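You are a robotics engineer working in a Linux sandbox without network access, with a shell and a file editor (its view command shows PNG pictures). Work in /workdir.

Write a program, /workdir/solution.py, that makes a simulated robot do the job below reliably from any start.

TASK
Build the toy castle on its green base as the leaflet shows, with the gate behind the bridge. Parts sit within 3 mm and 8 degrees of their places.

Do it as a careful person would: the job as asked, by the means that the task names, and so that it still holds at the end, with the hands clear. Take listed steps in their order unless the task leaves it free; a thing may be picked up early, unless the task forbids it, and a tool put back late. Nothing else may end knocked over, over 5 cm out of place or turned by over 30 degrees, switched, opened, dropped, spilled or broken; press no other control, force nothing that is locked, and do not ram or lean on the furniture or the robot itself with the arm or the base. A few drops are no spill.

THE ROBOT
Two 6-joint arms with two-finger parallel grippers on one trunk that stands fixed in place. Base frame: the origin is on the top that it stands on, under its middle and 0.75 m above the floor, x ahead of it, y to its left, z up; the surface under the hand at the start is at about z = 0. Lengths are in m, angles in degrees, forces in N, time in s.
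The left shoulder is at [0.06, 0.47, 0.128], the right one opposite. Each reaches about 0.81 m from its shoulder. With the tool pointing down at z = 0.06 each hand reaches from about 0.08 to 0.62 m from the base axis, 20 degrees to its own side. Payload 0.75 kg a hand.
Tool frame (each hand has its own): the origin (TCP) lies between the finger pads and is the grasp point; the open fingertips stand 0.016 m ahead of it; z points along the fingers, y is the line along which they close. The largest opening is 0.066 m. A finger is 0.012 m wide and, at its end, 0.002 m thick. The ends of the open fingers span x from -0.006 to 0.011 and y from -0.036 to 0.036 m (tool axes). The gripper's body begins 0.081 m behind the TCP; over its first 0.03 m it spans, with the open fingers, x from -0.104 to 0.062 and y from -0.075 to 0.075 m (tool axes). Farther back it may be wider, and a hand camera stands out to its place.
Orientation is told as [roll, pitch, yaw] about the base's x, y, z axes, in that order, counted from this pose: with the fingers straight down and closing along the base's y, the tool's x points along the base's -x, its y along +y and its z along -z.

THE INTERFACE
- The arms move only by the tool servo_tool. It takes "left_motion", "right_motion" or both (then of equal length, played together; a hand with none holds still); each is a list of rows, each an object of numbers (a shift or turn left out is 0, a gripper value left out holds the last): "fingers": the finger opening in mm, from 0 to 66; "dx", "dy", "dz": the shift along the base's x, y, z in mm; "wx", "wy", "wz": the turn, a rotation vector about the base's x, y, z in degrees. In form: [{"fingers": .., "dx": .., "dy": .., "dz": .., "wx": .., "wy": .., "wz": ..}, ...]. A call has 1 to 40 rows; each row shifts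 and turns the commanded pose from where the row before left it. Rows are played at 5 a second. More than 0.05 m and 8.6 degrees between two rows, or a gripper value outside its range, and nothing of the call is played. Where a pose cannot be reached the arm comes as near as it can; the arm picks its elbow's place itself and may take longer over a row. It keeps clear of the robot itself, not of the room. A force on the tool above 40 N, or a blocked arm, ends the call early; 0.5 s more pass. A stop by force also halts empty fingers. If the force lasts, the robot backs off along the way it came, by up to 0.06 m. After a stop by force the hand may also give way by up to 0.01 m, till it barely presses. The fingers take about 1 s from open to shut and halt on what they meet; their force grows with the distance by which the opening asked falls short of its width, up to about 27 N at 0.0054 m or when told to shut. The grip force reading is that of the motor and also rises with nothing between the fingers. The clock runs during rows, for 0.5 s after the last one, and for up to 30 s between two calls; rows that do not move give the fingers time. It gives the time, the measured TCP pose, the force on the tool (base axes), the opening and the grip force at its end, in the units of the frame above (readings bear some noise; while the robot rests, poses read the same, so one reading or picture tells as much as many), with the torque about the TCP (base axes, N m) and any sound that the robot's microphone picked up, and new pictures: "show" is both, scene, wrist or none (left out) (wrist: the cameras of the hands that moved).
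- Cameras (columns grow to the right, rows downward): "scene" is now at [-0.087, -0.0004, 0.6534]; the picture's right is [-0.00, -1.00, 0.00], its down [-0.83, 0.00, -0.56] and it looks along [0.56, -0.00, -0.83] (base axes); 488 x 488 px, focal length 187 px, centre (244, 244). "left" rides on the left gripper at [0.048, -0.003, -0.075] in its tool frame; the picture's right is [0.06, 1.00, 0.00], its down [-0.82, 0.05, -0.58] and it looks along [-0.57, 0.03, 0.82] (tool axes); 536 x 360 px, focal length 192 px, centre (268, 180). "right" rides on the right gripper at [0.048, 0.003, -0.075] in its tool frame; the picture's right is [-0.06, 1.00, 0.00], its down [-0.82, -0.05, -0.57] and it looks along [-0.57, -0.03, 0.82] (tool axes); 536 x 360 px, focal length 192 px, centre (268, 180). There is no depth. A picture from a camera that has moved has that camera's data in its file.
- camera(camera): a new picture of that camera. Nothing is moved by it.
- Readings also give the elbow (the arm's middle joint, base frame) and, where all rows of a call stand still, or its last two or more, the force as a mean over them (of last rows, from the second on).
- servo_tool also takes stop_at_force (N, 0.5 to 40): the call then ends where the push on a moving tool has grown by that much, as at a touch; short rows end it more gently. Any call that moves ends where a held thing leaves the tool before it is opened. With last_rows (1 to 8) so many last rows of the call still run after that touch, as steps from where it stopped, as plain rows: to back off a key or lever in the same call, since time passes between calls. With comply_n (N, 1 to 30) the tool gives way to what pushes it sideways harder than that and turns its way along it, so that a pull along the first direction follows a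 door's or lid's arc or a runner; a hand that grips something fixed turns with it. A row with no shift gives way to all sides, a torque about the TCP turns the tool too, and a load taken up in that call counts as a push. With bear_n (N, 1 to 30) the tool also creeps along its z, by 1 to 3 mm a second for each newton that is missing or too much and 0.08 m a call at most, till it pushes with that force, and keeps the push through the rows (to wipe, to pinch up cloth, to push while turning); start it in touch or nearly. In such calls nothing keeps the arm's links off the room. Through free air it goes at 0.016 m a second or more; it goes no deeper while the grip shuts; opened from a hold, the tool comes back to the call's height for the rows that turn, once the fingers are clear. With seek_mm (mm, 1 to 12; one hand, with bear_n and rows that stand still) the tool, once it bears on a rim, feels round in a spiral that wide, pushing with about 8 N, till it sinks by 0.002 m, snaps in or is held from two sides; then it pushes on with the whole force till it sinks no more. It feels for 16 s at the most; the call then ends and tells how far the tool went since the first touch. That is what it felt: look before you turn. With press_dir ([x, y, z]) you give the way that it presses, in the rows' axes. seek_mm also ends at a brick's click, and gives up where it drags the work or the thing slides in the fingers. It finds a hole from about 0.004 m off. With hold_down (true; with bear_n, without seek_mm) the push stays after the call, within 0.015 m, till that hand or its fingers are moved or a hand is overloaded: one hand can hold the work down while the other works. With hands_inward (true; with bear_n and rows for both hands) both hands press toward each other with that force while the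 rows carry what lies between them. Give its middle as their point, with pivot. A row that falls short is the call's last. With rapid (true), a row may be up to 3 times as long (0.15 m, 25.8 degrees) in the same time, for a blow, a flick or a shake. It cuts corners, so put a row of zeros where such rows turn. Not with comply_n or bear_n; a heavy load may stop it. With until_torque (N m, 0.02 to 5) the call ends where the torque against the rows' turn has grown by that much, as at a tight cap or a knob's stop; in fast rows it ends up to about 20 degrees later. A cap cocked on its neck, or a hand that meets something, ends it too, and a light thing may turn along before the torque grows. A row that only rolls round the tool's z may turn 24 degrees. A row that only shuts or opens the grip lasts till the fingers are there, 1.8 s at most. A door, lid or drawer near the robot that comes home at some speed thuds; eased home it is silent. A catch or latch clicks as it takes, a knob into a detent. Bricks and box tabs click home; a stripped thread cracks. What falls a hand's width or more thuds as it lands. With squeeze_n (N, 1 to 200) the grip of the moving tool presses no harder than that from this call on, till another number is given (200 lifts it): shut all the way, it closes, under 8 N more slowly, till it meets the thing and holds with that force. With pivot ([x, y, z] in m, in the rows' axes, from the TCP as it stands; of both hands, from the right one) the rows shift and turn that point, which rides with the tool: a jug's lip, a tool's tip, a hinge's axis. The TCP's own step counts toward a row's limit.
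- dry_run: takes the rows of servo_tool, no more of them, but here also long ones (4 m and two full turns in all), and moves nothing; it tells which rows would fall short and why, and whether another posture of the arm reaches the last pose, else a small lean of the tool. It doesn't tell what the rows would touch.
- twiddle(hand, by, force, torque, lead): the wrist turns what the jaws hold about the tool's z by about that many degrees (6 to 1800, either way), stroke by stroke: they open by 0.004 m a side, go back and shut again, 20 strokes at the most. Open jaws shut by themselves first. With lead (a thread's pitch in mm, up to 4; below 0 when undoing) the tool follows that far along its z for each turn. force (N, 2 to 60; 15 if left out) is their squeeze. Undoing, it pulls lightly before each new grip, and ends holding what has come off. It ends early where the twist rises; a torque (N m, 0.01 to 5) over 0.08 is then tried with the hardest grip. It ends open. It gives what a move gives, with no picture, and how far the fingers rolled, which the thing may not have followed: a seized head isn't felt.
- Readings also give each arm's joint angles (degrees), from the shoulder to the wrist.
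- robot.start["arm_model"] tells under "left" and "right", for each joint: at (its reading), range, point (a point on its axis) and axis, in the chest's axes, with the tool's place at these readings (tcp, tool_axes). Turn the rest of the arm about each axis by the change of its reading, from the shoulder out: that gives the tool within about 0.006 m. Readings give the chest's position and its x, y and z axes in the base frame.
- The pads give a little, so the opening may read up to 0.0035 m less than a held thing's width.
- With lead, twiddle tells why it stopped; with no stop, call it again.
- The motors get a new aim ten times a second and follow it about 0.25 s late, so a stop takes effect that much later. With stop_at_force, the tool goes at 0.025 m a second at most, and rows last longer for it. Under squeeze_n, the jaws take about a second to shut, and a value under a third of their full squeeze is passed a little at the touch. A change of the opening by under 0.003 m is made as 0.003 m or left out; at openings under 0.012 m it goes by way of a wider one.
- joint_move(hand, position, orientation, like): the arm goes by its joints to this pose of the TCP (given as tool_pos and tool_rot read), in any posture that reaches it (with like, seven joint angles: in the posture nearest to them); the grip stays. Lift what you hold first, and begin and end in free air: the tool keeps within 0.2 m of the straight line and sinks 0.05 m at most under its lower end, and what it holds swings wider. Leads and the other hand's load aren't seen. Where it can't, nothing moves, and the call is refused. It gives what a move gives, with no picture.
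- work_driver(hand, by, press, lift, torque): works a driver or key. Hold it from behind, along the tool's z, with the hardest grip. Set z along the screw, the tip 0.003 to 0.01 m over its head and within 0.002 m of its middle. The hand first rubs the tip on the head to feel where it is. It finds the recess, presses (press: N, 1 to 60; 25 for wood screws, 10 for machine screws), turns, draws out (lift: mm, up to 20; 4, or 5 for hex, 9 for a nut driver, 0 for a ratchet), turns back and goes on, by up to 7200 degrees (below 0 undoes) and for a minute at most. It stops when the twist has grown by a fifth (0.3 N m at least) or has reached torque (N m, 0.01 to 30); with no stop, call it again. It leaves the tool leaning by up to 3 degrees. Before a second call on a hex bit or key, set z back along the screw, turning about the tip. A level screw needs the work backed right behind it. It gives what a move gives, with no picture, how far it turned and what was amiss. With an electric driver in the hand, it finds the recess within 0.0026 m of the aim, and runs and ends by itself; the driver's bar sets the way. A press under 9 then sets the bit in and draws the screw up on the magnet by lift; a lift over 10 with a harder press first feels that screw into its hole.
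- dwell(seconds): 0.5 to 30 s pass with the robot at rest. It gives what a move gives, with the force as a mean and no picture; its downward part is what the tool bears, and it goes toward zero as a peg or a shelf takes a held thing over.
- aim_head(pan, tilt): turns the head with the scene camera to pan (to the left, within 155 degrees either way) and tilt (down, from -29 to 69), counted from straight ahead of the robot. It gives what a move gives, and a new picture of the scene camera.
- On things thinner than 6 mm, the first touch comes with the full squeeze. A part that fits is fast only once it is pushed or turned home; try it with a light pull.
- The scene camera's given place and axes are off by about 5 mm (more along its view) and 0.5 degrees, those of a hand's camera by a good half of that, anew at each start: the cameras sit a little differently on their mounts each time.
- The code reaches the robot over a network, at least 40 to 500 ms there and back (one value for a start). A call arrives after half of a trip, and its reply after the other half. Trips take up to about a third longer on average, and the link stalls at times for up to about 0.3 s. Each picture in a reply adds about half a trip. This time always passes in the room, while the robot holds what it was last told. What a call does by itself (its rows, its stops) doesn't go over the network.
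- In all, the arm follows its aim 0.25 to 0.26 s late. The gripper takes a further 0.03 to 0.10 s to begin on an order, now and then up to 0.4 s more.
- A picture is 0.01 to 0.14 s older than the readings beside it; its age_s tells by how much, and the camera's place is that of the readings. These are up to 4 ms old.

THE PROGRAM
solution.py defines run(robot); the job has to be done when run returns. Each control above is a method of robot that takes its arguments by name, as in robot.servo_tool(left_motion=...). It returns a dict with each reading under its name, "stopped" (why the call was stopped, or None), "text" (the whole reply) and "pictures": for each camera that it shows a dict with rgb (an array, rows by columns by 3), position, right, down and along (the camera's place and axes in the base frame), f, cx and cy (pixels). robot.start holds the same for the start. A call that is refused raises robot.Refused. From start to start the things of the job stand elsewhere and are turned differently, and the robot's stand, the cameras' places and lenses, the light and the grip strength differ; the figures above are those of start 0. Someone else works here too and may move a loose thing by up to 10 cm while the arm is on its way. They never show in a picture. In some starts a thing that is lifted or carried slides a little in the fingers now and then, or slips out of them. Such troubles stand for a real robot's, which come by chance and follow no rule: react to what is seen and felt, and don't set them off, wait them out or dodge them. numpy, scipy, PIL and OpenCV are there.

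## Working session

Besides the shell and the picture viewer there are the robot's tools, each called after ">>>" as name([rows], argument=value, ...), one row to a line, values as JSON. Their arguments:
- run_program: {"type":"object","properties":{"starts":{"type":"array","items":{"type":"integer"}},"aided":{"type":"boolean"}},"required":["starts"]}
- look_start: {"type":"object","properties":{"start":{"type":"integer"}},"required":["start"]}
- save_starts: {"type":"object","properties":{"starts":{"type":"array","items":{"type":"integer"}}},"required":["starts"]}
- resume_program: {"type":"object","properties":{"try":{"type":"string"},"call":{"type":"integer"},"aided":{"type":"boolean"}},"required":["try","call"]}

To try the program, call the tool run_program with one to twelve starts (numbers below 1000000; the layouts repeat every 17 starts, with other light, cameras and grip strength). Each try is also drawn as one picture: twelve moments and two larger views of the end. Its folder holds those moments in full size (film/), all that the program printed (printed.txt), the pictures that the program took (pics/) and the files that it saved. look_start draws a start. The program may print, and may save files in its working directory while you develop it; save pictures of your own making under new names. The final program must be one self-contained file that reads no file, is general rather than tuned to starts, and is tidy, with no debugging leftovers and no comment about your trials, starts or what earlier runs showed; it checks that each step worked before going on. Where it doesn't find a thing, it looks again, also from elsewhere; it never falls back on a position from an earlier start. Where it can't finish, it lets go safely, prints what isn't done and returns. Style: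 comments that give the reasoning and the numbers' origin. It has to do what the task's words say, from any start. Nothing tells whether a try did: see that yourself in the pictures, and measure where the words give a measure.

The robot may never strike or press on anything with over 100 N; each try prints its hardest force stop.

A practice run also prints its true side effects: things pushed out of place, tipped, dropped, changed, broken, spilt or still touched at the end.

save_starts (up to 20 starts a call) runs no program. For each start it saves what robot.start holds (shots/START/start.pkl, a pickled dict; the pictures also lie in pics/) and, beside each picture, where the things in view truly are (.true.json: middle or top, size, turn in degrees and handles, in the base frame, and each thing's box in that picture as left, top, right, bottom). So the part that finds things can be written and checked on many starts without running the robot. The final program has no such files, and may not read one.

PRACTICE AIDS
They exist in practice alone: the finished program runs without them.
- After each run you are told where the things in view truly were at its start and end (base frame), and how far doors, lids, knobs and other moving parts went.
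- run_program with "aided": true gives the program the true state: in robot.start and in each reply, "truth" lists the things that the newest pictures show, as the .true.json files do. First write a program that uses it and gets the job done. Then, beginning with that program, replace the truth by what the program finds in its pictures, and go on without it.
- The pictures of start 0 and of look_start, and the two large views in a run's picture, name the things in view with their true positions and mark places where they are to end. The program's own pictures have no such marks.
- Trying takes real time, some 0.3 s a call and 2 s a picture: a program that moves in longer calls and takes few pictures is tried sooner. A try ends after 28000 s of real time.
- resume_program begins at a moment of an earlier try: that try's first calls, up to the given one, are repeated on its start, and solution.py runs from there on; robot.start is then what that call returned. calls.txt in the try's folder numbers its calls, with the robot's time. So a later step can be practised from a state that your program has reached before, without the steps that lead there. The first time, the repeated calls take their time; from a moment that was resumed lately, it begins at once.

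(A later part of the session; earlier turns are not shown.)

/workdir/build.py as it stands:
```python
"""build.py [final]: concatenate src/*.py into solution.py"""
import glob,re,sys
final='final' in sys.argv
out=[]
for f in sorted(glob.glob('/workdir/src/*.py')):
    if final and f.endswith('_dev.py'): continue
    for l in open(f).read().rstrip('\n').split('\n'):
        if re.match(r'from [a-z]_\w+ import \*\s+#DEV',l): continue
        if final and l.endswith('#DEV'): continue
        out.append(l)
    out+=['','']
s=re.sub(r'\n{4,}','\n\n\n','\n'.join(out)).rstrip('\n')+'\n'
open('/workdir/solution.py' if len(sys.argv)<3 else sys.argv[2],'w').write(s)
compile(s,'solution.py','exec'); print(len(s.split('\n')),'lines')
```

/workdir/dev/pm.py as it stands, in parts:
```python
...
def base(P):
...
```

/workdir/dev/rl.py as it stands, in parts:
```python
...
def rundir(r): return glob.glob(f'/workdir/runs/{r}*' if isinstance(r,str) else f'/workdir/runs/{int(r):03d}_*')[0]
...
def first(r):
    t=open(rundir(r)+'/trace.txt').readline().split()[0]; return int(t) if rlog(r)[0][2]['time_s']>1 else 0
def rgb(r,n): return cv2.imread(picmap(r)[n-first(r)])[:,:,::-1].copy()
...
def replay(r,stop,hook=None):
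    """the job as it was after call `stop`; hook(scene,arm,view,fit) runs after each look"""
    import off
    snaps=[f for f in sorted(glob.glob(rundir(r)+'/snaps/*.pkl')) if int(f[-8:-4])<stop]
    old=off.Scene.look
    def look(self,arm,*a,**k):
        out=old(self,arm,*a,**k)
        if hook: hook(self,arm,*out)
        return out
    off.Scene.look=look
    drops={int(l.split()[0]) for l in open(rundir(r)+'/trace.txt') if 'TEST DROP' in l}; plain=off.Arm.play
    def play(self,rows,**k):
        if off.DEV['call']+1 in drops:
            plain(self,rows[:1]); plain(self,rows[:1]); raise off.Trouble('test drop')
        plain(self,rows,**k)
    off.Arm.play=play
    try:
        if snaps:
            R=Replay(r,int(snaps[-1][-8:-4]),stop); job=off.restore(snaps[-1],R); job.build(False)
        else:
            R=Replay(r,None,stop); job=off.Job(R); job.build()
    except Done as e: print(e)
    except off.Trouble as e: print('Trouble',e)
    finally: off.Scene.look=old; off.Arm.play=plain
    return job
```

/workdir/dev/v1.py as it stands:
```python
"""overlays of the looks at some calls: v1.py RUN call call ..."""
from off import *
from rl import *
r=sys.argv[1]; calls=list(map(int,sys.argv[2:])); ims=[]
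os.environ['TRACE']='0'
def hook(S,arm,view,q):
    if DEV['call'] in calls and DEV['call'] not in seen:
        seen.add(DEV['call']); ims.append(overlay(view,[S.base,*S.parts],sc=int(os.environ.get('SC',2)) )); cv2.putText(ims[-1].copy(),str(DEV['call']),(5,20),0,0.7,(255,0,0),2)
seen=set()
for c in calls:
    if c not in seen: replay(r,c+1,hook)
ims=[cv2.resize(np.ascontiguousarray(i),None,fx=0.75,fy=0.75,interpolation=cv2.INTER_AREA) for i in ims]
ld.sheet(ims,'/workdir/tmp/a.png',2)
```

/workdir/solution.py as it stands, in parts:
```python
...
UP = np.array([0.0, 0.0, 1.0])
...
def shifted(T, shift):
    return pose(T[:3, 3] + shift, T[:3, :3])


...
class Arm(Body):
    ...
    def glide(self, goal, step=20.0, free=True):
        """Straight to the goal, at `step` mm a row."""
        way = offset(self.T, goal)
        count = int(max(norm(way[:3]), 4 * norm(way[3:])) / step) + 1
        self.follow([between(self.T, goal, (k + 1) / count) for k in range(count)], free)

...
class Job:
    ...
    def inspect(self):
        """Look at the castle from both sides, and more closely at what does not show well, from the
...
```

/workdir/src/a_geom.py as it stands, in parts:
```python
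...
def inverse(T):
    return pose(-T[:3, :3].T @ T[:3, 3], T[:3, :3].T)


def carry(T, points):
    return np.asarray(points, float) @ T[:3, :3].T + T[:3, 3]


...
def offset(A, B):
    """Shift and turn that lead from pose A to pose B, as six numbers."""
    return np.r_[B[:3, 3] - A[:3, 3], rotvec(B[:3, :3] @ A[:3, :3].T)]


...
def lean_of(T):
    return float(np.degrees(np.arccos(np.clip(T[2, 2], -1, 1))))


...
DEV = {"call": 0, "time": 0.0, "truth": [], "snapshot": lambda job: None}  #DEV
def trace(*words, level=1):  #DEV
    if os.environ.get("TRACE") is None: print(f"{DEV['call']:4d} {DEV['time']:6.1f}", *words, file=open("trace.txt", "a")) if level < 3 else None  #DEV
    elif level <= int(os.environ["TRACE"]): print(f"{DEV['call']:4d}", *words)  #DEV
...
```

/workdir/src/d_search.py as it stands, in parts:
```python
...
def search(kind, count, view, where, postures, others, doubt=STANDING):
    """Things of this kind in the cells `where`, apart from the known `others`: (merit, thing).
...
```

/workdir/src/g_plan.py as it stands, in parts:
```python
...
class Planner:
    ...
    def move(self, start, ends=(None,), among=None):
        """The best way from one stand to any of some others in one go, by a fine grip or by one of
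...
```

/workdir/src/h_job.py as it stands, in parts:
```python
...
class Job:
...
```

View /workdir/runs/024_start19/film.png

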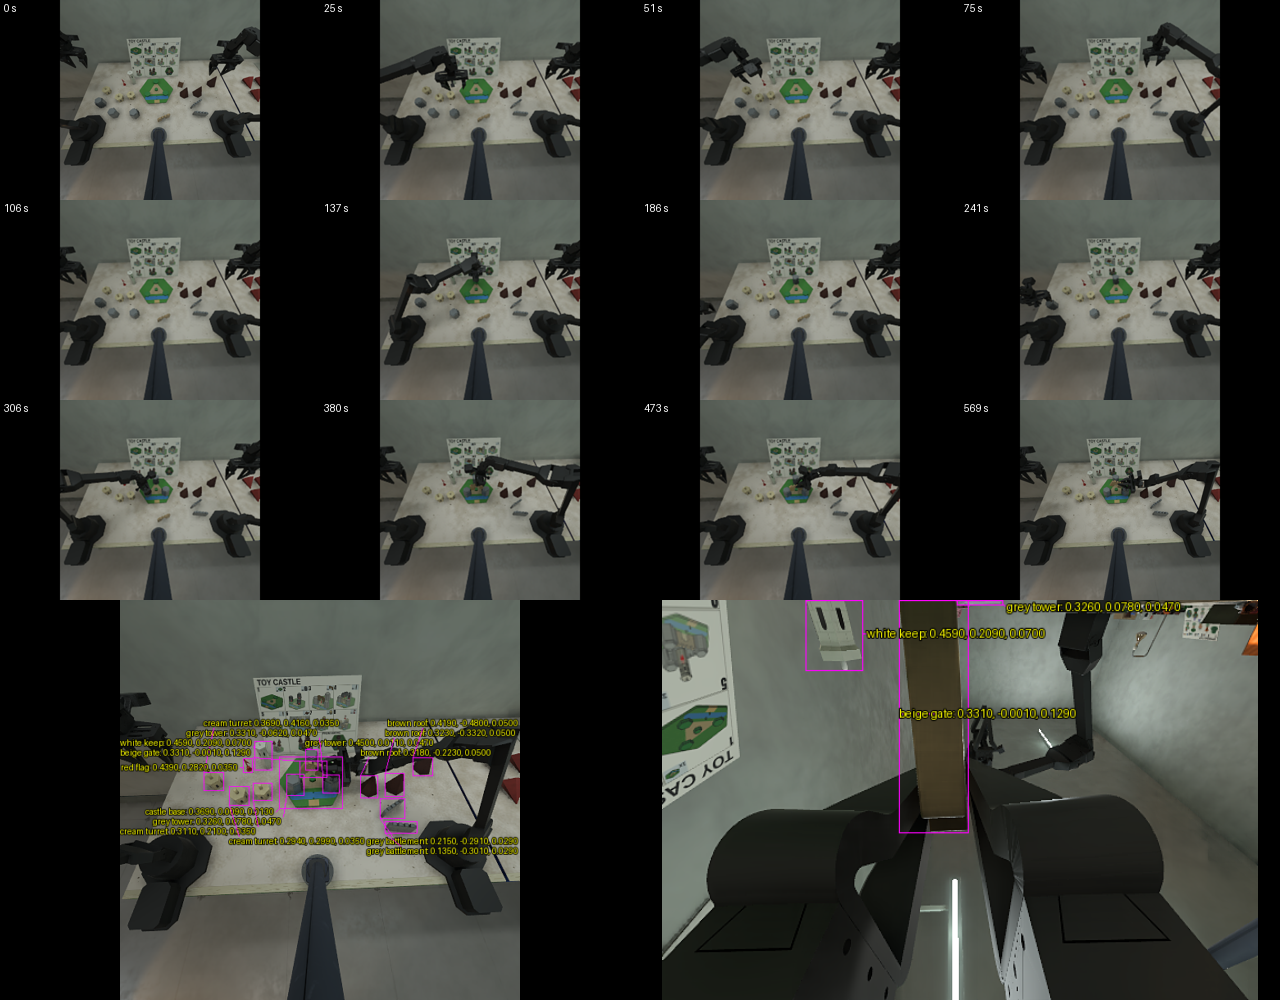

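```bash
cd /workdir && rm resume.txt && cat > dev/w2.py <<'E'
"""in-hand estimates of walls against the estimate at the grasp: lengthwise shift at the foot, lateral at both ends, height of both ends"""
from off import *
from rl import *
import off,re
os.environ['TRACE']='0'
cur={}
plain=Job.take
def take(self,move):
    plain(self,move); cur['rel']=inverse(move.arm.T)@move.part.T
    # near end first
    cur['s']=np.sign((cur['rel'][:3,0])[0]); print(DEV['call'],'TAKE',move.part.kind,move.arm.side,'pitch',round(180-lean_of(move.grip.T)))
Job.take=take
pp=Job.put
def put(self,arm,seat,entries): cur['seat']=seat; pp(self,arm,seat,entries)
Job.put=put
def hook(S,arm,view,q):
    if arm.held:
        d=inverse(cur['rel'])@inverse(arm.T)@arm.held.T; s=cur['s']
        P=np.array([(47*s,0,0),(-47*s,0,0)]); e=(carry(d,P)-P)*[s,s,1]
        print('  ',DEV['call'],'z %.0f q %.2f'%(arm.held.T[2,3],q.get(arm.held,0)),'x %.1f'%e[:,0].mean(),'y',e[:,1],'z',e[:,2],'pitch %.1f'%(offset(np.eye(4),d)[4]*s))
for r in sys.argv[1:]:
    print('==',r)
    snaps=sorted(int(f[-8:-4]) for f in glob.glob(rundir(r)+'/snaps/*.pkl'))
    for l in open(rundir(r)+'/trace.txt'):
        if re.search('MOVE (gate|battlement) lean 0>0',l):
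            c=int(l.split()[0]); b=min(s for s in snaps if s>c)
            replay(r,min(b,c+24),hook)
E
cd dev && (timeout 550 python w2.py 023_start33 023_start19 023_start28| grep -v '^end' > ../tmp/a.txt &  timeout 550 python w2.py 023_start18 023_start22 023_start20 | grep -v '^end' > ../tmp/b.txt; wait); cat ../tmp/a.txt ../tmp/b.txt | sed -e 's/  */ /g'
```

```text
== 023_start33
153 TAKE gate right pitch 8
 156 z 104 q 0.79 x -0.5 y [-0.07 -0.26] z [0.4 0.68] pitch 0.2
 158 z 76 q 0.84 x -0.6 y [-0.02 -0.12] z [0.27 0.26] pitch -0.0
 162 z 59 q 0.86 x -0.8 y [-0.04 -0.02] z [0.08 0.31] pitch 0.1
 165 z 11 q 0.86 x -1.5 y [-0.73 -0.76] z [-0.67 0.41] pitch 0.7
180 TAKE battlement right pitch 8
 183 z 105 q 0.82 x 0.8 y [-0.24 0.17] z [0.27 0.16] pitch -0.1
 185 z 77 q 0.84 x 0.3 y [0.2 0.41] z [-0.16 0.35] pitch 0.3
 190 z 59 q 0.86 x 0.4 y [0.17 0.49] z [0. 0.42] pitch 0.3
 193 z 11 q 0.86 x -0.1 y [0.2 0.52] z [-0.53 0.29] pitch 0.5
213 TAKE battlement right pitch 22
 214 z 30 q 0.86 x 0.4 y [1.42 1.38] z [0.16 0.5 ] pitch 0.2
 219 z 19 q 0.84 x 0.5 y [0.52 0.3 ] z [0.34 0.49] pitch 0.1
 221 z 2 q 0.86 x 0.4 y [-0.25 -0.58] z [0.2 0.51] pitch 0.2
 226 z -0 q 0.85 x 0.4 y [-0.5 -0.8] z [0.22 0.5 ] pitch 0.2
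252 TAKE battlement left pitch 30
 255 z 100 q 0.87 x 1.4 y [-0.16 0.16] z [ 0.29 -0.29] pitch -0.3
 257 z 77 q 0.92 x 1.4 y [-0.17 0.08] z [ 0.33 -0.18] pitch -0.3
== 023_start19
182 TAKE gate right pitch 15
 185 z 104 q 0.82 x -1.4 y [-0.22 0.4 ] z [ 0.13 -0.14] pitch -0.2
 187 z 74 q 0.74 x -1.6 y [-0.36 -0.41] z [-1.4 -3.75] pitch -1.4
 193 z 80 q 0.82 x 2.0 y [-0.68 -0.18] z [ 2.29 -4.82] pitch -4.3
281 TAKE gate left pitch 8
 284 z 102 q 0.73 x 1.1 y [0.59 1.14] z [ 0.11 -0.78] pitch -0.5
 286 z 76 q 0.75 x 1.1 y [0.61 1.01] z [ 0.05 -0.41] pitch -0.3
 292 z 81 q 0.77 x -0.7 y [0.39 1.32] z [-1.68 1.53] pitch 2.0
336 TAKE battlement right pitch 15
 339 z 105 q 0.84 x 0.7 y [0.15 0.15] z [ 0.2 -1.03] pitch -0.8
 341 z 76 q 0.88 x 0.7 y [0.28 0.37] z [ 0.22 -0.91] pitch -0.7
382 TAKE battlement right pitch 0
 383 z 30 q 0.88 x -0.9 y [-0.1 0.38] z [ 0.84 -0.18] pitch -0.6
 386 z 19 q 0.92 x -1.0 y [-0.19 0.19] z [ 0.66 -0.18] pitch -0.5
 388 z 3 q 0.92 x -0.9 y [-0.25 0.14] z [ 0.75 -0.19] pitch -0.6
 394 z 0 q 0.91 x -0.9 y [-0.26 0.13] z [ 0.79 -0.17] pitch -0.6
415 TAKE battlement left pitch 30
 418 z 104 q 0.80 x 1.9 y [-0.19 -0.3 ] z [-0.07 -0.58] pitch -0.3
 420 z 79 q 0.82 x 1.8 y [-0.12 0.12] z [-0.1 -0.4] pitch -0.2
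 424 z 62 q 0.85 x 1.5 y [-0.14 -0.13] z [-0.26 -0.63] pitch -0.2
 427 z 14 q 0.91 x 1.6 y [-0.09 -0.17] z [-0.54 -0.18] pitch 0.2
== 023_start28
272 TAKE gate right pitch 8
 275 z 105 q 0.71 x 0.8 y [-0.45 -0.44] z [ 0.25 -0.74] pitch -0.6
 277 z 77 q 0.67 x 0.8 y [-0.7 -0.68] z [ 0.09 -0.46] pitch -0.3
 282 z 59 q 0.67 x 0.7 y [-0.06 0.41] z [-0.02 -0.35] pitch -0.2
 285 z 12 q 0.78 x -0.2 y [0.51 1.39] z [-0.8 -0.09] pitch 0.4
302 TAKE battlement right pitch 8
 305 z 104 q 0.79 x 0.2 y [0.13 0.43] z [ 0.24 -0.42] pitch -0.4
 307 z 75 q 0.76 x -0.0 y [0.11 0.27] z [-0. -0.45] pitch -0.3
 312 z 80 q 0.77 x 0.1 y [0.51 0.76] z [ 0.17 -0.44] pitch -0.4
340 TAKE battlement right pitch 15
 341 z 28 q 0.79 x 0.5 y [0.13 0.07] z [-0.02 -0.08] pitch -0.0
 344 z 17 q 0.80 x 0.6 y [0.05 0.09] z [0.06 0.01] pitch -0.0
 346 z 5 q 0.74 x 0.6 y [-0.02 0.05] z [0.11 0.04] pitch -0.0
 349 z -0 q 0.70 x 0.8 y [-0.37 -0.29] z [0.26 0.03] pitch -0.1
Trouble: the fingers have not shut on the battlement as they should.
== 023_start18
155 TAKE gate right pitch 8
 158 z 105 q 0.77 x 1.0 y [-0.43 -0.08] z [ 0.28 -0.04] pitch -0.2
 160 z 77 q 0.81 x 1.0 y [-0.34 0.05] z [ 0.2 -0.06] pitch -0.2
 167 z 61 q 0.77 x 0.8 y [-0.4 0.03] z [0.1 0. ] pitch -0.1
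 170 z 13 q 0.84 x 0.3 y [-0.1 0.91] z [-0.39 0.02] pitch 0.2
186 TAKE battlement right pitch 8
 189 z 105 q 0.84 x 0.8 y [-0.04 0.26] z [ 0.06 -0.08] pitch -0.1
 191 z 78 q 0.81 x 0.9 y [-0.16 0.08] z [0.13 0.02] pitch -0.1
 195 z 59 q 0.84 x 0.8 y [0.21 0.46] z [0.05 0.1 ] pitch 0.0
 198 z 12 q 0.87 x -0.2 y [-1.44 -1.17] z [-0.91 0.14] pitch 0.6
215 TAKE battlement right pitch 18
 216 z 32 q 0.84 x 0.3 y [-11.19 -11.17] z [2.64 2.75] pitch 0.1
 221 z 20 q 0.88 x 0.4 y [-11.32 -11.37] z [2.79 2.75] pitch -0.0
 223 z 5 q 0.88 x 0.4 y [-11.29 -11.3 ] z [2.84 2.83] pitch -0.0
 227 z 0 q 0.87 x 0.4 y [-11.27 -11.17] z [2.76 2.82] pitch 0.0
249 TAKE battlement left pitch 22
 252 z 103 q 0.81 x -1.0 y [0.08 0. ] z [0.07 0.6 ] pitch 0.3
 254 z 78 q 0.84 x -0.9 y [ 0.05 -0.08] z [0.09 0.66] pitch 0.3
 259 z 59 q 0.90 x -1.3 y [-0.14 -0.39] z [ 0.23 -0.12] pitch -0.2
== 023_start22
160 TAKE gate right pitch 8
 163 z 103 q 0.68 x 0.8 y [-0.37 -0.12] z [ 0.5 -0.83] pitch -0.8
 165 z 78 q 0.74 x 0.7 y [-0.72 -0.57] z [ 0.26 -0.6 ] pitch -0.5
 169 z 79 q 0.73 x 3.5 y [-0.46 -0.14] z [ 3.58 -3.29] pitch -4.2
 174 z 59 q 0.71 x 3.5 y [-0.33 0.1 ] z [ 3.56 -3.27] pitch -4.2
297 TAKE gate right pitch 8
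 300 z 102 q 0.72 x 0.4 y [-0.47 -0.31] z [ 0.44 -0.09] pitch -0.3
 302 z 76 q 0.72 x 0.4 y [-0.45 -0.07] z [ 0.4 -0.13] pitch -0.3
 310 z 78 q 0.75 x -1.0 y [-0.11 0.2 ] z [-1.08 1.29] pitch 1.4
365 TAKE gate left pitch 8
 368 z 101 q 0.75 x 1.2 y [-0.85 -0.8 ] z [ 0.39 -0.34] pitch -0.4
 370 z 78 q 0.74 x 1.0 y [-0.59 -0.52] z [ 0.18 -0.35] pitch -0.3
 375 z 62 q 0.77 x 1.6 y [-0.57 -0.63] z [ 0.86 -0.51] pitch -0.8
 378 z 11 q 0.85 x -0.1 y [-1.5 -2.13] z [-0.91 -0.55] pitch 0.2
398 TAKE battlement right pitch 8
 401 z 106 q 0.78 x 0.9 y [0.26 0.55] z [ 0.21 -0.31] pitch -0.3
 403 z 77 q 0.80 x 0.7 y [-0.29 0.04] z [ 0.06 -0.28] pitch -0.2
 410 z 60 q 0.78 x 0.5 y [0.05 0.5 ] z [-0.05 -0.15] pitch -0.1
429 TAKE battlement right pitch 8
 430 z 30 q 0.75 x 1.0 y [0.29 0.39] z [ 0.15 -0.27] pitch -0.3
 433 z 20 q 0.75 x 1.0 y [0.34 0.48] z [ 0.29 -0.12] pitch -0.3
 435 z 4 q 0.78 x 1.0 y [0.3 0.42] z [ 0.24 -0.14] pitch -0.2
 437 z 1 q 0.76 x 1.1 y [0.3 0.48] z [ 0.31 -0.1 ] pitch -0.3
456 TAKE battlement left pitch 30
 459 z 104 q 0.87 x 0.4 y [-0.01 -0.03] z [ 0.3 -0.41] pitch -0.4
 461 z 77 q 0.85 x 0.2 y [-0.07 -0.25] z [ 0.2 -0.46] pitch -0.4
 465 z 59 q 0.86 x 0.4 y [-0.15 -0.21] z [ 0.31 -0.54] pitch -0.5
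 468 z 17 q 0.84 x 5.9 y [ 1.91 -1.12] z [ 19.58 -11.11] pitch -19.1
Trouble: the battlement has slid too far in the fingers.
516 TAKE battlement left pitch 8
 519 z 101 q 0.74 x 1.2 y [-0.2 -0.63] z [ 0.18 -0.5 ] pitch -0.4
 521 z 77 q 0.77 x 1.2 y [-0.4 -0.75] z [ 0.16 -0.44] pitch -0.4
 528 z 64 q 0.81 x 1.5 y [ 0.2 -0.26] z [ 0.41 -0.52] pitch -0.6
== 023_start20
178 TAKE gate right pitch 8
 181 z 107 q 0.76 x -0.3 y [-0.33 0. ] z [-0.03 0.22] pitch 0.2
 183 z 77 q 0.81 x -0.2 y [-0.33 0.16] z [0.12 0.36] pitch 0.1
 187 z 61 q 0.80 x -0.0 y [-0.35 0.1 ] z [0.24 0.38] pitch 0.1
 190 z 13 q 0.78 x -0.6 y [-0.13 1.27] z [-0.22 0.37] pitch 0.4
205 TAKE battlement right pitch 8
 208 z 107 q 0.80 x 0.2 y [-0.05 0.25] z [0.43 0.42] pitch -0.0
 210 z 74 q 0.82 x -0.0 y [-0.21 0.06] z [0.36 0.66] pitch 0.2
 213 z 79 q 0.84 x 0.1 y [-0.17 -0.04] z [0.42 0.65] pitch 0.1
 217 z 78 q 0.80 x -1.5 y [0.49 0.83] z [-1.5 2.65] pitch 2.5
324 TAKE battlement right pitch 15
 325 z 40 q 0.77 x 1.5 y [0.8 0.03] z [ 1.27 -0.47] pitch -1.1
 330 z 18 q 0.85 x 1.9 y [ 0.1 -0.07] z [ 1.45 -0.32] pitch -1.1
 332 z 4 q 0.78 x 1.9 y [0.25 0.21] z [ 1.47 -0.34] pitch -1.1
 335 z 1 q 0.79 x 1.9 y [0.24 0.16] z [ 1.47 -0.24] pitch -1.0
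352 TAKE battlement right pitch 8
 355 z 99 q 0.82 x 0.3 y [0.1 0.51] z [-5.58 -5.34] pitch 0.1
 357 z 79 q 0.83 x 0.2 y [0.08 0.4 ] z [-5.68 -5.24] pitch 0.3
 363 z 79 q 0.79 x 9.1 y [-0.4 -0. ] z [ 5.92 -11.62] pitch -10.8
433 TAKE battlement right pitch 18
 434 z 32 q 0.79 x -0.6 y [-11.49 -11.55] z [1.99 1.89] pitch -0.1
 439 z 17 q 0.83 x -0.6 y [-11.61 -11.67] z [2.06 1.91] pitch -0.1
 441 z 3 q 0.86 x -0.5 y [-11.61 -11.68] z [2.06 1.95] pitch -0.1
 445 z -1 q 0.86 x -0.5 y [-11.61 -11.64] z [2.07 1.94] pitch -0.1
466 TAKE battlement left pitch 30
 469 z 101 q 0.91 x 0.5 y [-0.21 -0.78] z [-0.04 -0.22] pitch -0.1
 471 z 74 q 0.89 x 0.5 y [-0.24 -0.93] z [ 0.04 -0.17] pitch -0.1
559 TAKE battlement left pitch 8
 562 z 102 q 0.82 x 1.0 y [-0.99 -1.05] z [ 0.34 -0.41] pitch -0.5
 564 z 77 q 0.78 x 1.0 y [-0.83 -0.88] z [ 0.33 -0.46] pitch -0.5
 572 z 61 q 0.76 x 1.1 y [-0.31 -0.4 ] z [ 0.42 -0.51] pitch -0.6
```

```bash
cd /workdir && cat > dev/w3.py <<'E'
import sys,glob,re,numpy as np
rows=[]
for d in sorted(sum((glob.glob(f'/workdir/runs/{p}*') for p in sys.argv[1:]),[])):
    to=None
    for l in open(d+'/trace.txt'):
        if 'MOVE' in l: to=np.array(re.search(r'to \[([^]]*)\]',l)[1].split(),float) if 'MOVE tower' in l and 'direct' in l else None
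        if to is not None and 'sits tower' in l:
            e=np.array(re.search(r'\[([^]]*)\]',l)[1].split(),float)
            a=np.radians(0 if to[0]>380 else 120 if to[1]>0 else 240); u=np.array([np.cos(a),np.sin(a)])
            rows.append((np.degrees(a),e[:2]@u,e[:2]@[-u[1],u[0]],e[5])); to=None
rows=np.array(rows)
for a in (0,240,120):
    k=abs(rows[:,0]-a)<1; print(a,k.sum(),rows[k,1:].mean(0).round(2),rows[k,1:].std(0).round(2))
E
python dev/w3.py 015 016 017 018 019 020 023
```

```text
0 18 [ 0.24 -0.2   0.03] [0.27 0.29 0.15]
240 23 [0.03 0.54 0.12] [0.29 0.3  0.18]
120 20 [ 0.3  -0.21  0.2 ] [0.67 0.25 0.13]
```

```bash
cd /workdir && cat > dev/x_push.py <<'E'


plain_let_go, plain_seat = Job.let_go, Job.seat
def let_go(self, arm, floor=0.0):
    if arm.held.kind == "tower" and floor > 5:
        T0 = arm.T
        arm.glide(shifted(arm.T, -PUSH * arm.held.T[:3, 0] + 0.5 * UP), 1, free=False)
        trace("PUSH moved", offset(T0, arm.T))
    plain_let_go(self, arm, floor)
def seat(self, place):
    return self.scene.base.T @ place.T if place.kind == "tower" else plain_seat(self, place)
plain_fill2 = Job.fill
def fill(self, place):
    if place.kind != "tower":
        self.inspect(); raise KeyError("done")
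    plain_fill2(self, place)
Job.let_go, Job.seat, Job.fill = let_go, seat, fill
E
python build.py && (cat dev/x_push.py; echo "PUSH=3") >> solution.py && ls runs/023_start33/snaps | head -1 && echo /workdir/runs/023_start33/snaps/$(ls runs/023_start33/snaps | head -1) > resume.txt
```

```text
2247 lines
0054.pkl
```

>>> resume_program(try="023_start33", call=54, aided=true)

```text
start 33: the program ran to its end; ended at 237 s after 96 calls; force stops 0; side effects: none; picture: runs/025_start33/film.png
truly, at the start (base frame, m): castle base middle [0.326, 0.009, 0.013], turned -93.0 degrees; grey tower middle [0.22, 0.213, 0.035], turned -94.0 degrees; cream turret middle [0.336, 0.22, 0.035], turned -83.0 degrees; brown roof middle [0.328, -0.204, 0.05], turned -72.0 degrees; grey tower middle [0.169, 0.316, 0.035], turned 29.0 degrees; cream turret middle [0.329, 0.333, 0.035], turned -111.0 degrees; brown roof middle [0.3, -0.325, 0.05], turned -68.0 degrees; grey tower middle [0.246, 0.431, 0.035], turned 147.0 degrees; cream turret middle [0.475, 0.358, 0.035], turned -100.0 degrees; brown roof middle [0.393, -0.45, 0.05], turned -80.0 degrees; beige gate middle [0.166, -0.096, 0.029], turned -100.0 degrees; grey battlement middle [0.159, -0.272, 0.029], turned -55.0 degrees; grey battlement middle [0.203, -0.461, 0.029], turned -57.0 degrees; white keep middle [0.507, 0.149, 0.07], turned -97.0 degrees; red flag middle [0.43, 0.202, 0.035], turned -104.0 degrees; brown bridge middle [0.464, -0.197, 0.009], turned -105.0 degrees
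truly, at the end (base frame, m): castle base middle [0.327, 0.008, 0.013], turned -93.0 degrees; grey tower middle [0.29, 0.081, 0.047], turned -93.0 degrees; cream turret middle [0.336, 0.22, 0.035], turned -83.0 degrees; brown roof middle [0.328, -0.204, 0.05], turned -72.0 degrees; grey tower middle [0.408, 0.004, 0.047], turned 147.0 degrees; cream turret middle [0.329, 0.333, 0.035], turned -111.0 degrees; brown roof middle [0.3, -0.325, 0.05], turned -68.0 degrees; grey tower middle [0.282, -0.06, 0.047], turned 27.0 degrees; cream turret middle [0.475, 0.358, 0.035], turned -100.0 degrees; brown roof middle [0.393, -0.45, 0.05], turned -80.0 degrees; beige gate middle [0.166, -0.096, 0.029], turned -100.0 degrees; grey battlement middle [0.159, -0.272, 0.029], turned -55.0 degrees; grey battlement middle [0.203, -0.461, 0.029], turned -57.0 degrees; white keep middle [0.507, 0.149, 0.07], turned -97.0 degrees; red flag middle [0.43, 0.202, 0.035], turned -104.0 degrees; brown bridge middle [0.464, -0.197, 0.009], turned -105.0 degrees
Traceback (most recent call last):
  File "solution.py", line 2239, in run
    restore(open("/workdir/resume.txt").read().strip(), robot).build(False)
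    ~~~~~~~~~~~~~~~~~~~~~~~~~~~~~~~~~~~~~~~~~~~~~~~~~~~~~~~~~~~~~~~~^^^^^^^
  File "solution.py", line 2127, in build
    if not self.step(shaken):
           ~~~~~~~~~^^^^^^^^
  File "solution.py", line 2106, in step
    self.fill(place)
    ~~~~~~~~~^^^^^^^
  File "solution.py", line 2261, in fill
    self.inspect(); raise KeyError("done")
                    ^^^^^^^^^^^^^^^^^^^^^^
KeyError: 'done'
```

```bash
cd /workdir && grep -E "PUSH|sits|entry|down to|MOVE|is at" runs/025_start33/trace.txt | sed -e 's/  */ /g' | cut -c1-170; echo; grep -E "sits tower" runs/023_start33/trace.txt | sed -e 's/  */ /g' | cut -c1-170
```

```text
 60 98.2 MOVE tower lean 0>0 start pitch [15.01 0. ] w 52.1 left direct cost 2.6 from [172.39 308.62 0. ] to [416.4 0.98 11.95] pitch [14.97 0.01] grip cost 0
 76 127.7 entry error [0.04 0.03 1.19 0.04 0.01 0.05]
 77 129.8 down to 0 left [-0.67 0.56 -0.55 -0.16 -0.06 0.1 ]
 78 129.8 is at 0 [-0.1 -0.48 0.92 0.52 1.56 -0.13]
 79 132.2 PUSH moved [ 0.56 -1.36 0.02 0.26 0.41 -0.23]
 82 135.6 sits tower [ 0.12 -0.2 0.02 -0.01 -0.06 -0.41] (5.0 -2.3 -0.0 | -0.5) (4.7 -2.2 -0.0 | -0.1)
 85 137.4 MOVE tower lean 0>0 start pitch [15. -0.] w 52.1 left direct cost 1.5 from [255.51 427.49 -0.01] to [285.38 -65.47 12.03] pitch [15.02 0.02] grip cost 0
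 106 175.6 entry error [-0.47 1.09 -0.46 0.24 0.09 -0. ]
 108 178.0 down to 0 left [-2.05 0.38 -0.38 0.07 -0.02 -0.17]
 109 178.0 is at 0 [ 0.1 0.18 0.33 0.06 -0.2 0.11]
 110 180.4 PUSH moved [ 1.66 -0.87 -0.19 0.14 -0.03 0.19]
 113 183.9 sits tower [-0.03 -0.23 -0. 0.02 -0. 0.38] (5.9 -3.2 0.1 | 0.2) (5.0 -2.7 0.0 | -0.1)
 116 185.5 MOVE tower lean 0>0 start pitch [15. -0.] w 52.1 left direct cost 0.6 from [223.71 213.13 0. ] to [293.58 81.12 11.97] pitch [15.02 0.05] grip cost 0
 132 209.4 entry error [ 0.61 -0.48 0.16 0.04 -0.23 0.06]
 133 211.5 down to 0 left [-1.43 -0.09 -0.22 -0.04 -0.08 -0.1 ]
 134 211.5 is at 0 [0.34 0.19 0.6 0.44 0.23 0.05]
 135 213.9 PUSH moved [ 0.24 1.84 -0.32 -0.28 -0.05 0.17]
 138 217.5 sits tower [-0.07 0.74 -0.01 0.02 -0.04 0.22] (4.8 -2.7 -0.0 | 0.1) (5.0 -2.7 0.0 | -0.1)
 150 236.8 sits tower [-0.25 1.08 -0.01 0.01 -0.05 0.33] (4.5 -3.0 -0.0 | 0.2) (4.9 -3.3 0.0 | -0.1)
 150 236.8 sits tower [-0.49 -0.58 0.05 0.01 -0. -0.34] (5.4 -4.2 0.1 | -0.4) (4.9 -3.3 0.0 | -0.1)
 150 236.8 sits tower [ 0.56 -0.48 0.04 -0.01 -0.04 -0.02] (5.6 -3.7 0.0 | -0.1) (4.9 -3.3 0.0 | -0.1)

 84 133.6 sits tower [-0.1 -0.31 0.03 -0. -0.06 -0.23] (5.5 -3.5 -0.0 | 0.1) (5.4 -3.9 -0.0 | 0.3)
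 111 175.6 sits tower [ 0.81 -0.56 -0.02 0.04 -0.02 0.1 ] (5.0 -4.2 0.1 | 0.5) (4.5 -4.0 0.0 | 0.4)
 138 212.3 sits tower [-0.15 -0.16 0. 0.02 -0.03 0.05] (5.6 -3.9 -0.0 | 0.3) (5.4 -3.7 0.0 | 0.3)
```

```bash
cd /workdir && rm resume.txt; grep -E "^ *(400|495) " runs/023_start20/trace.txt | sed -e 's/  */ /g' | cut -c1-260; cd dev; SC=2 python v1.py 023_start20 400 495 | tail -3
```

```text
 400 565.7 look right moved [ 0.73 0.16 -0.38 -0.06 -0.03 0.1 ] base:0.87/880(2.0 -3.1 0.1 | -0.3) gate:0.86/817 towe:0.43/419 turr:0.26/70 turr:0.66/105 towe:0.76/593 towe:0.78/131 brid:0.87/174 batt*:0.90/307(1.5 -2.7 0.6 | 0.3)
 400 565.7 look right moved [ 0.67 0.11 -0.38 -0.07 -0.02 0.11] base:0.87/880(2.0 -3.2 0.1 | -0.3) gate:0.86/819 towe:0.41/420 turr:0.69/103 towe:0.76/612 towe:0.82/134 brid:0.87/174 batt*:0.90/307(1.4 -2.8 0.6 | 0.3)
 400 565.7 look right moved [ 0.68 0.1 -0.38 -0.07 -0.04 0.11] base:0.87/884(2.0 -3.2 0.1 | -0.3) gate:0.86/819 turr:0.65/110 towe:0.77/621 towe:0.79/131 brid:0.87/174 batt*:0.92/301(1.4 -2.8 0.6 | 0.3)
 400 565.7 recheck turret [339.05 260.36 -0. ] 0.26 -> 0.00 tint 0.89 [0. 0. 0. 0. 0. 0.]
 400 565.7 FORGET turret [339.05 260.36 -0. ]
 400 565.7 is at 0 [-0.07 1.64 0.41 0.23 0.81 0.33]
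 495 711.7 look left moved [ 0.18 0.13 -0.35 -0.02 -0.07 -0.05] base:0.97/532(2.3 -3.8 0.1 | -0.4) gate:0.96/358 towe:0.86/648 flag:0.87/35 towe:0.65/89 brid:0.71/77 batt:0.77/336 roof:0.50/213 roof:0.26/110 batt*:0.88/463(2.7 -3.6 -0.1 | 0.6)
 495 711.7 look left moved [ 0.17 0.13 -0.35 -0.02 -0.07 -0.06] base:0.97/532(2.3 -3.8 0.1 | -0.4) gate:0.96/360 towe:0.86/650 flag:0.75/45 towe:0.65/89 brid:0.70/77 batt:0.77/336 roof:0.51/213 batt*:0.88/463(2.7 -3.6 -0.1 | 0.6)
 495 711.7 recheck roof [ 310.53 -340.53 -0. ] 0.26 -> 0.00 tint 0.82 [0. 0. 0. 0. 0. 0.]
 495 711.7 FORGET roof [ 310.53 -340.53 -0. ]
 495 711.7 is at 48.3 [ 0.25 0.94 -1.38 0.22 0.04 0.22]
diverged at 390: camera vs servo_tool
end
```

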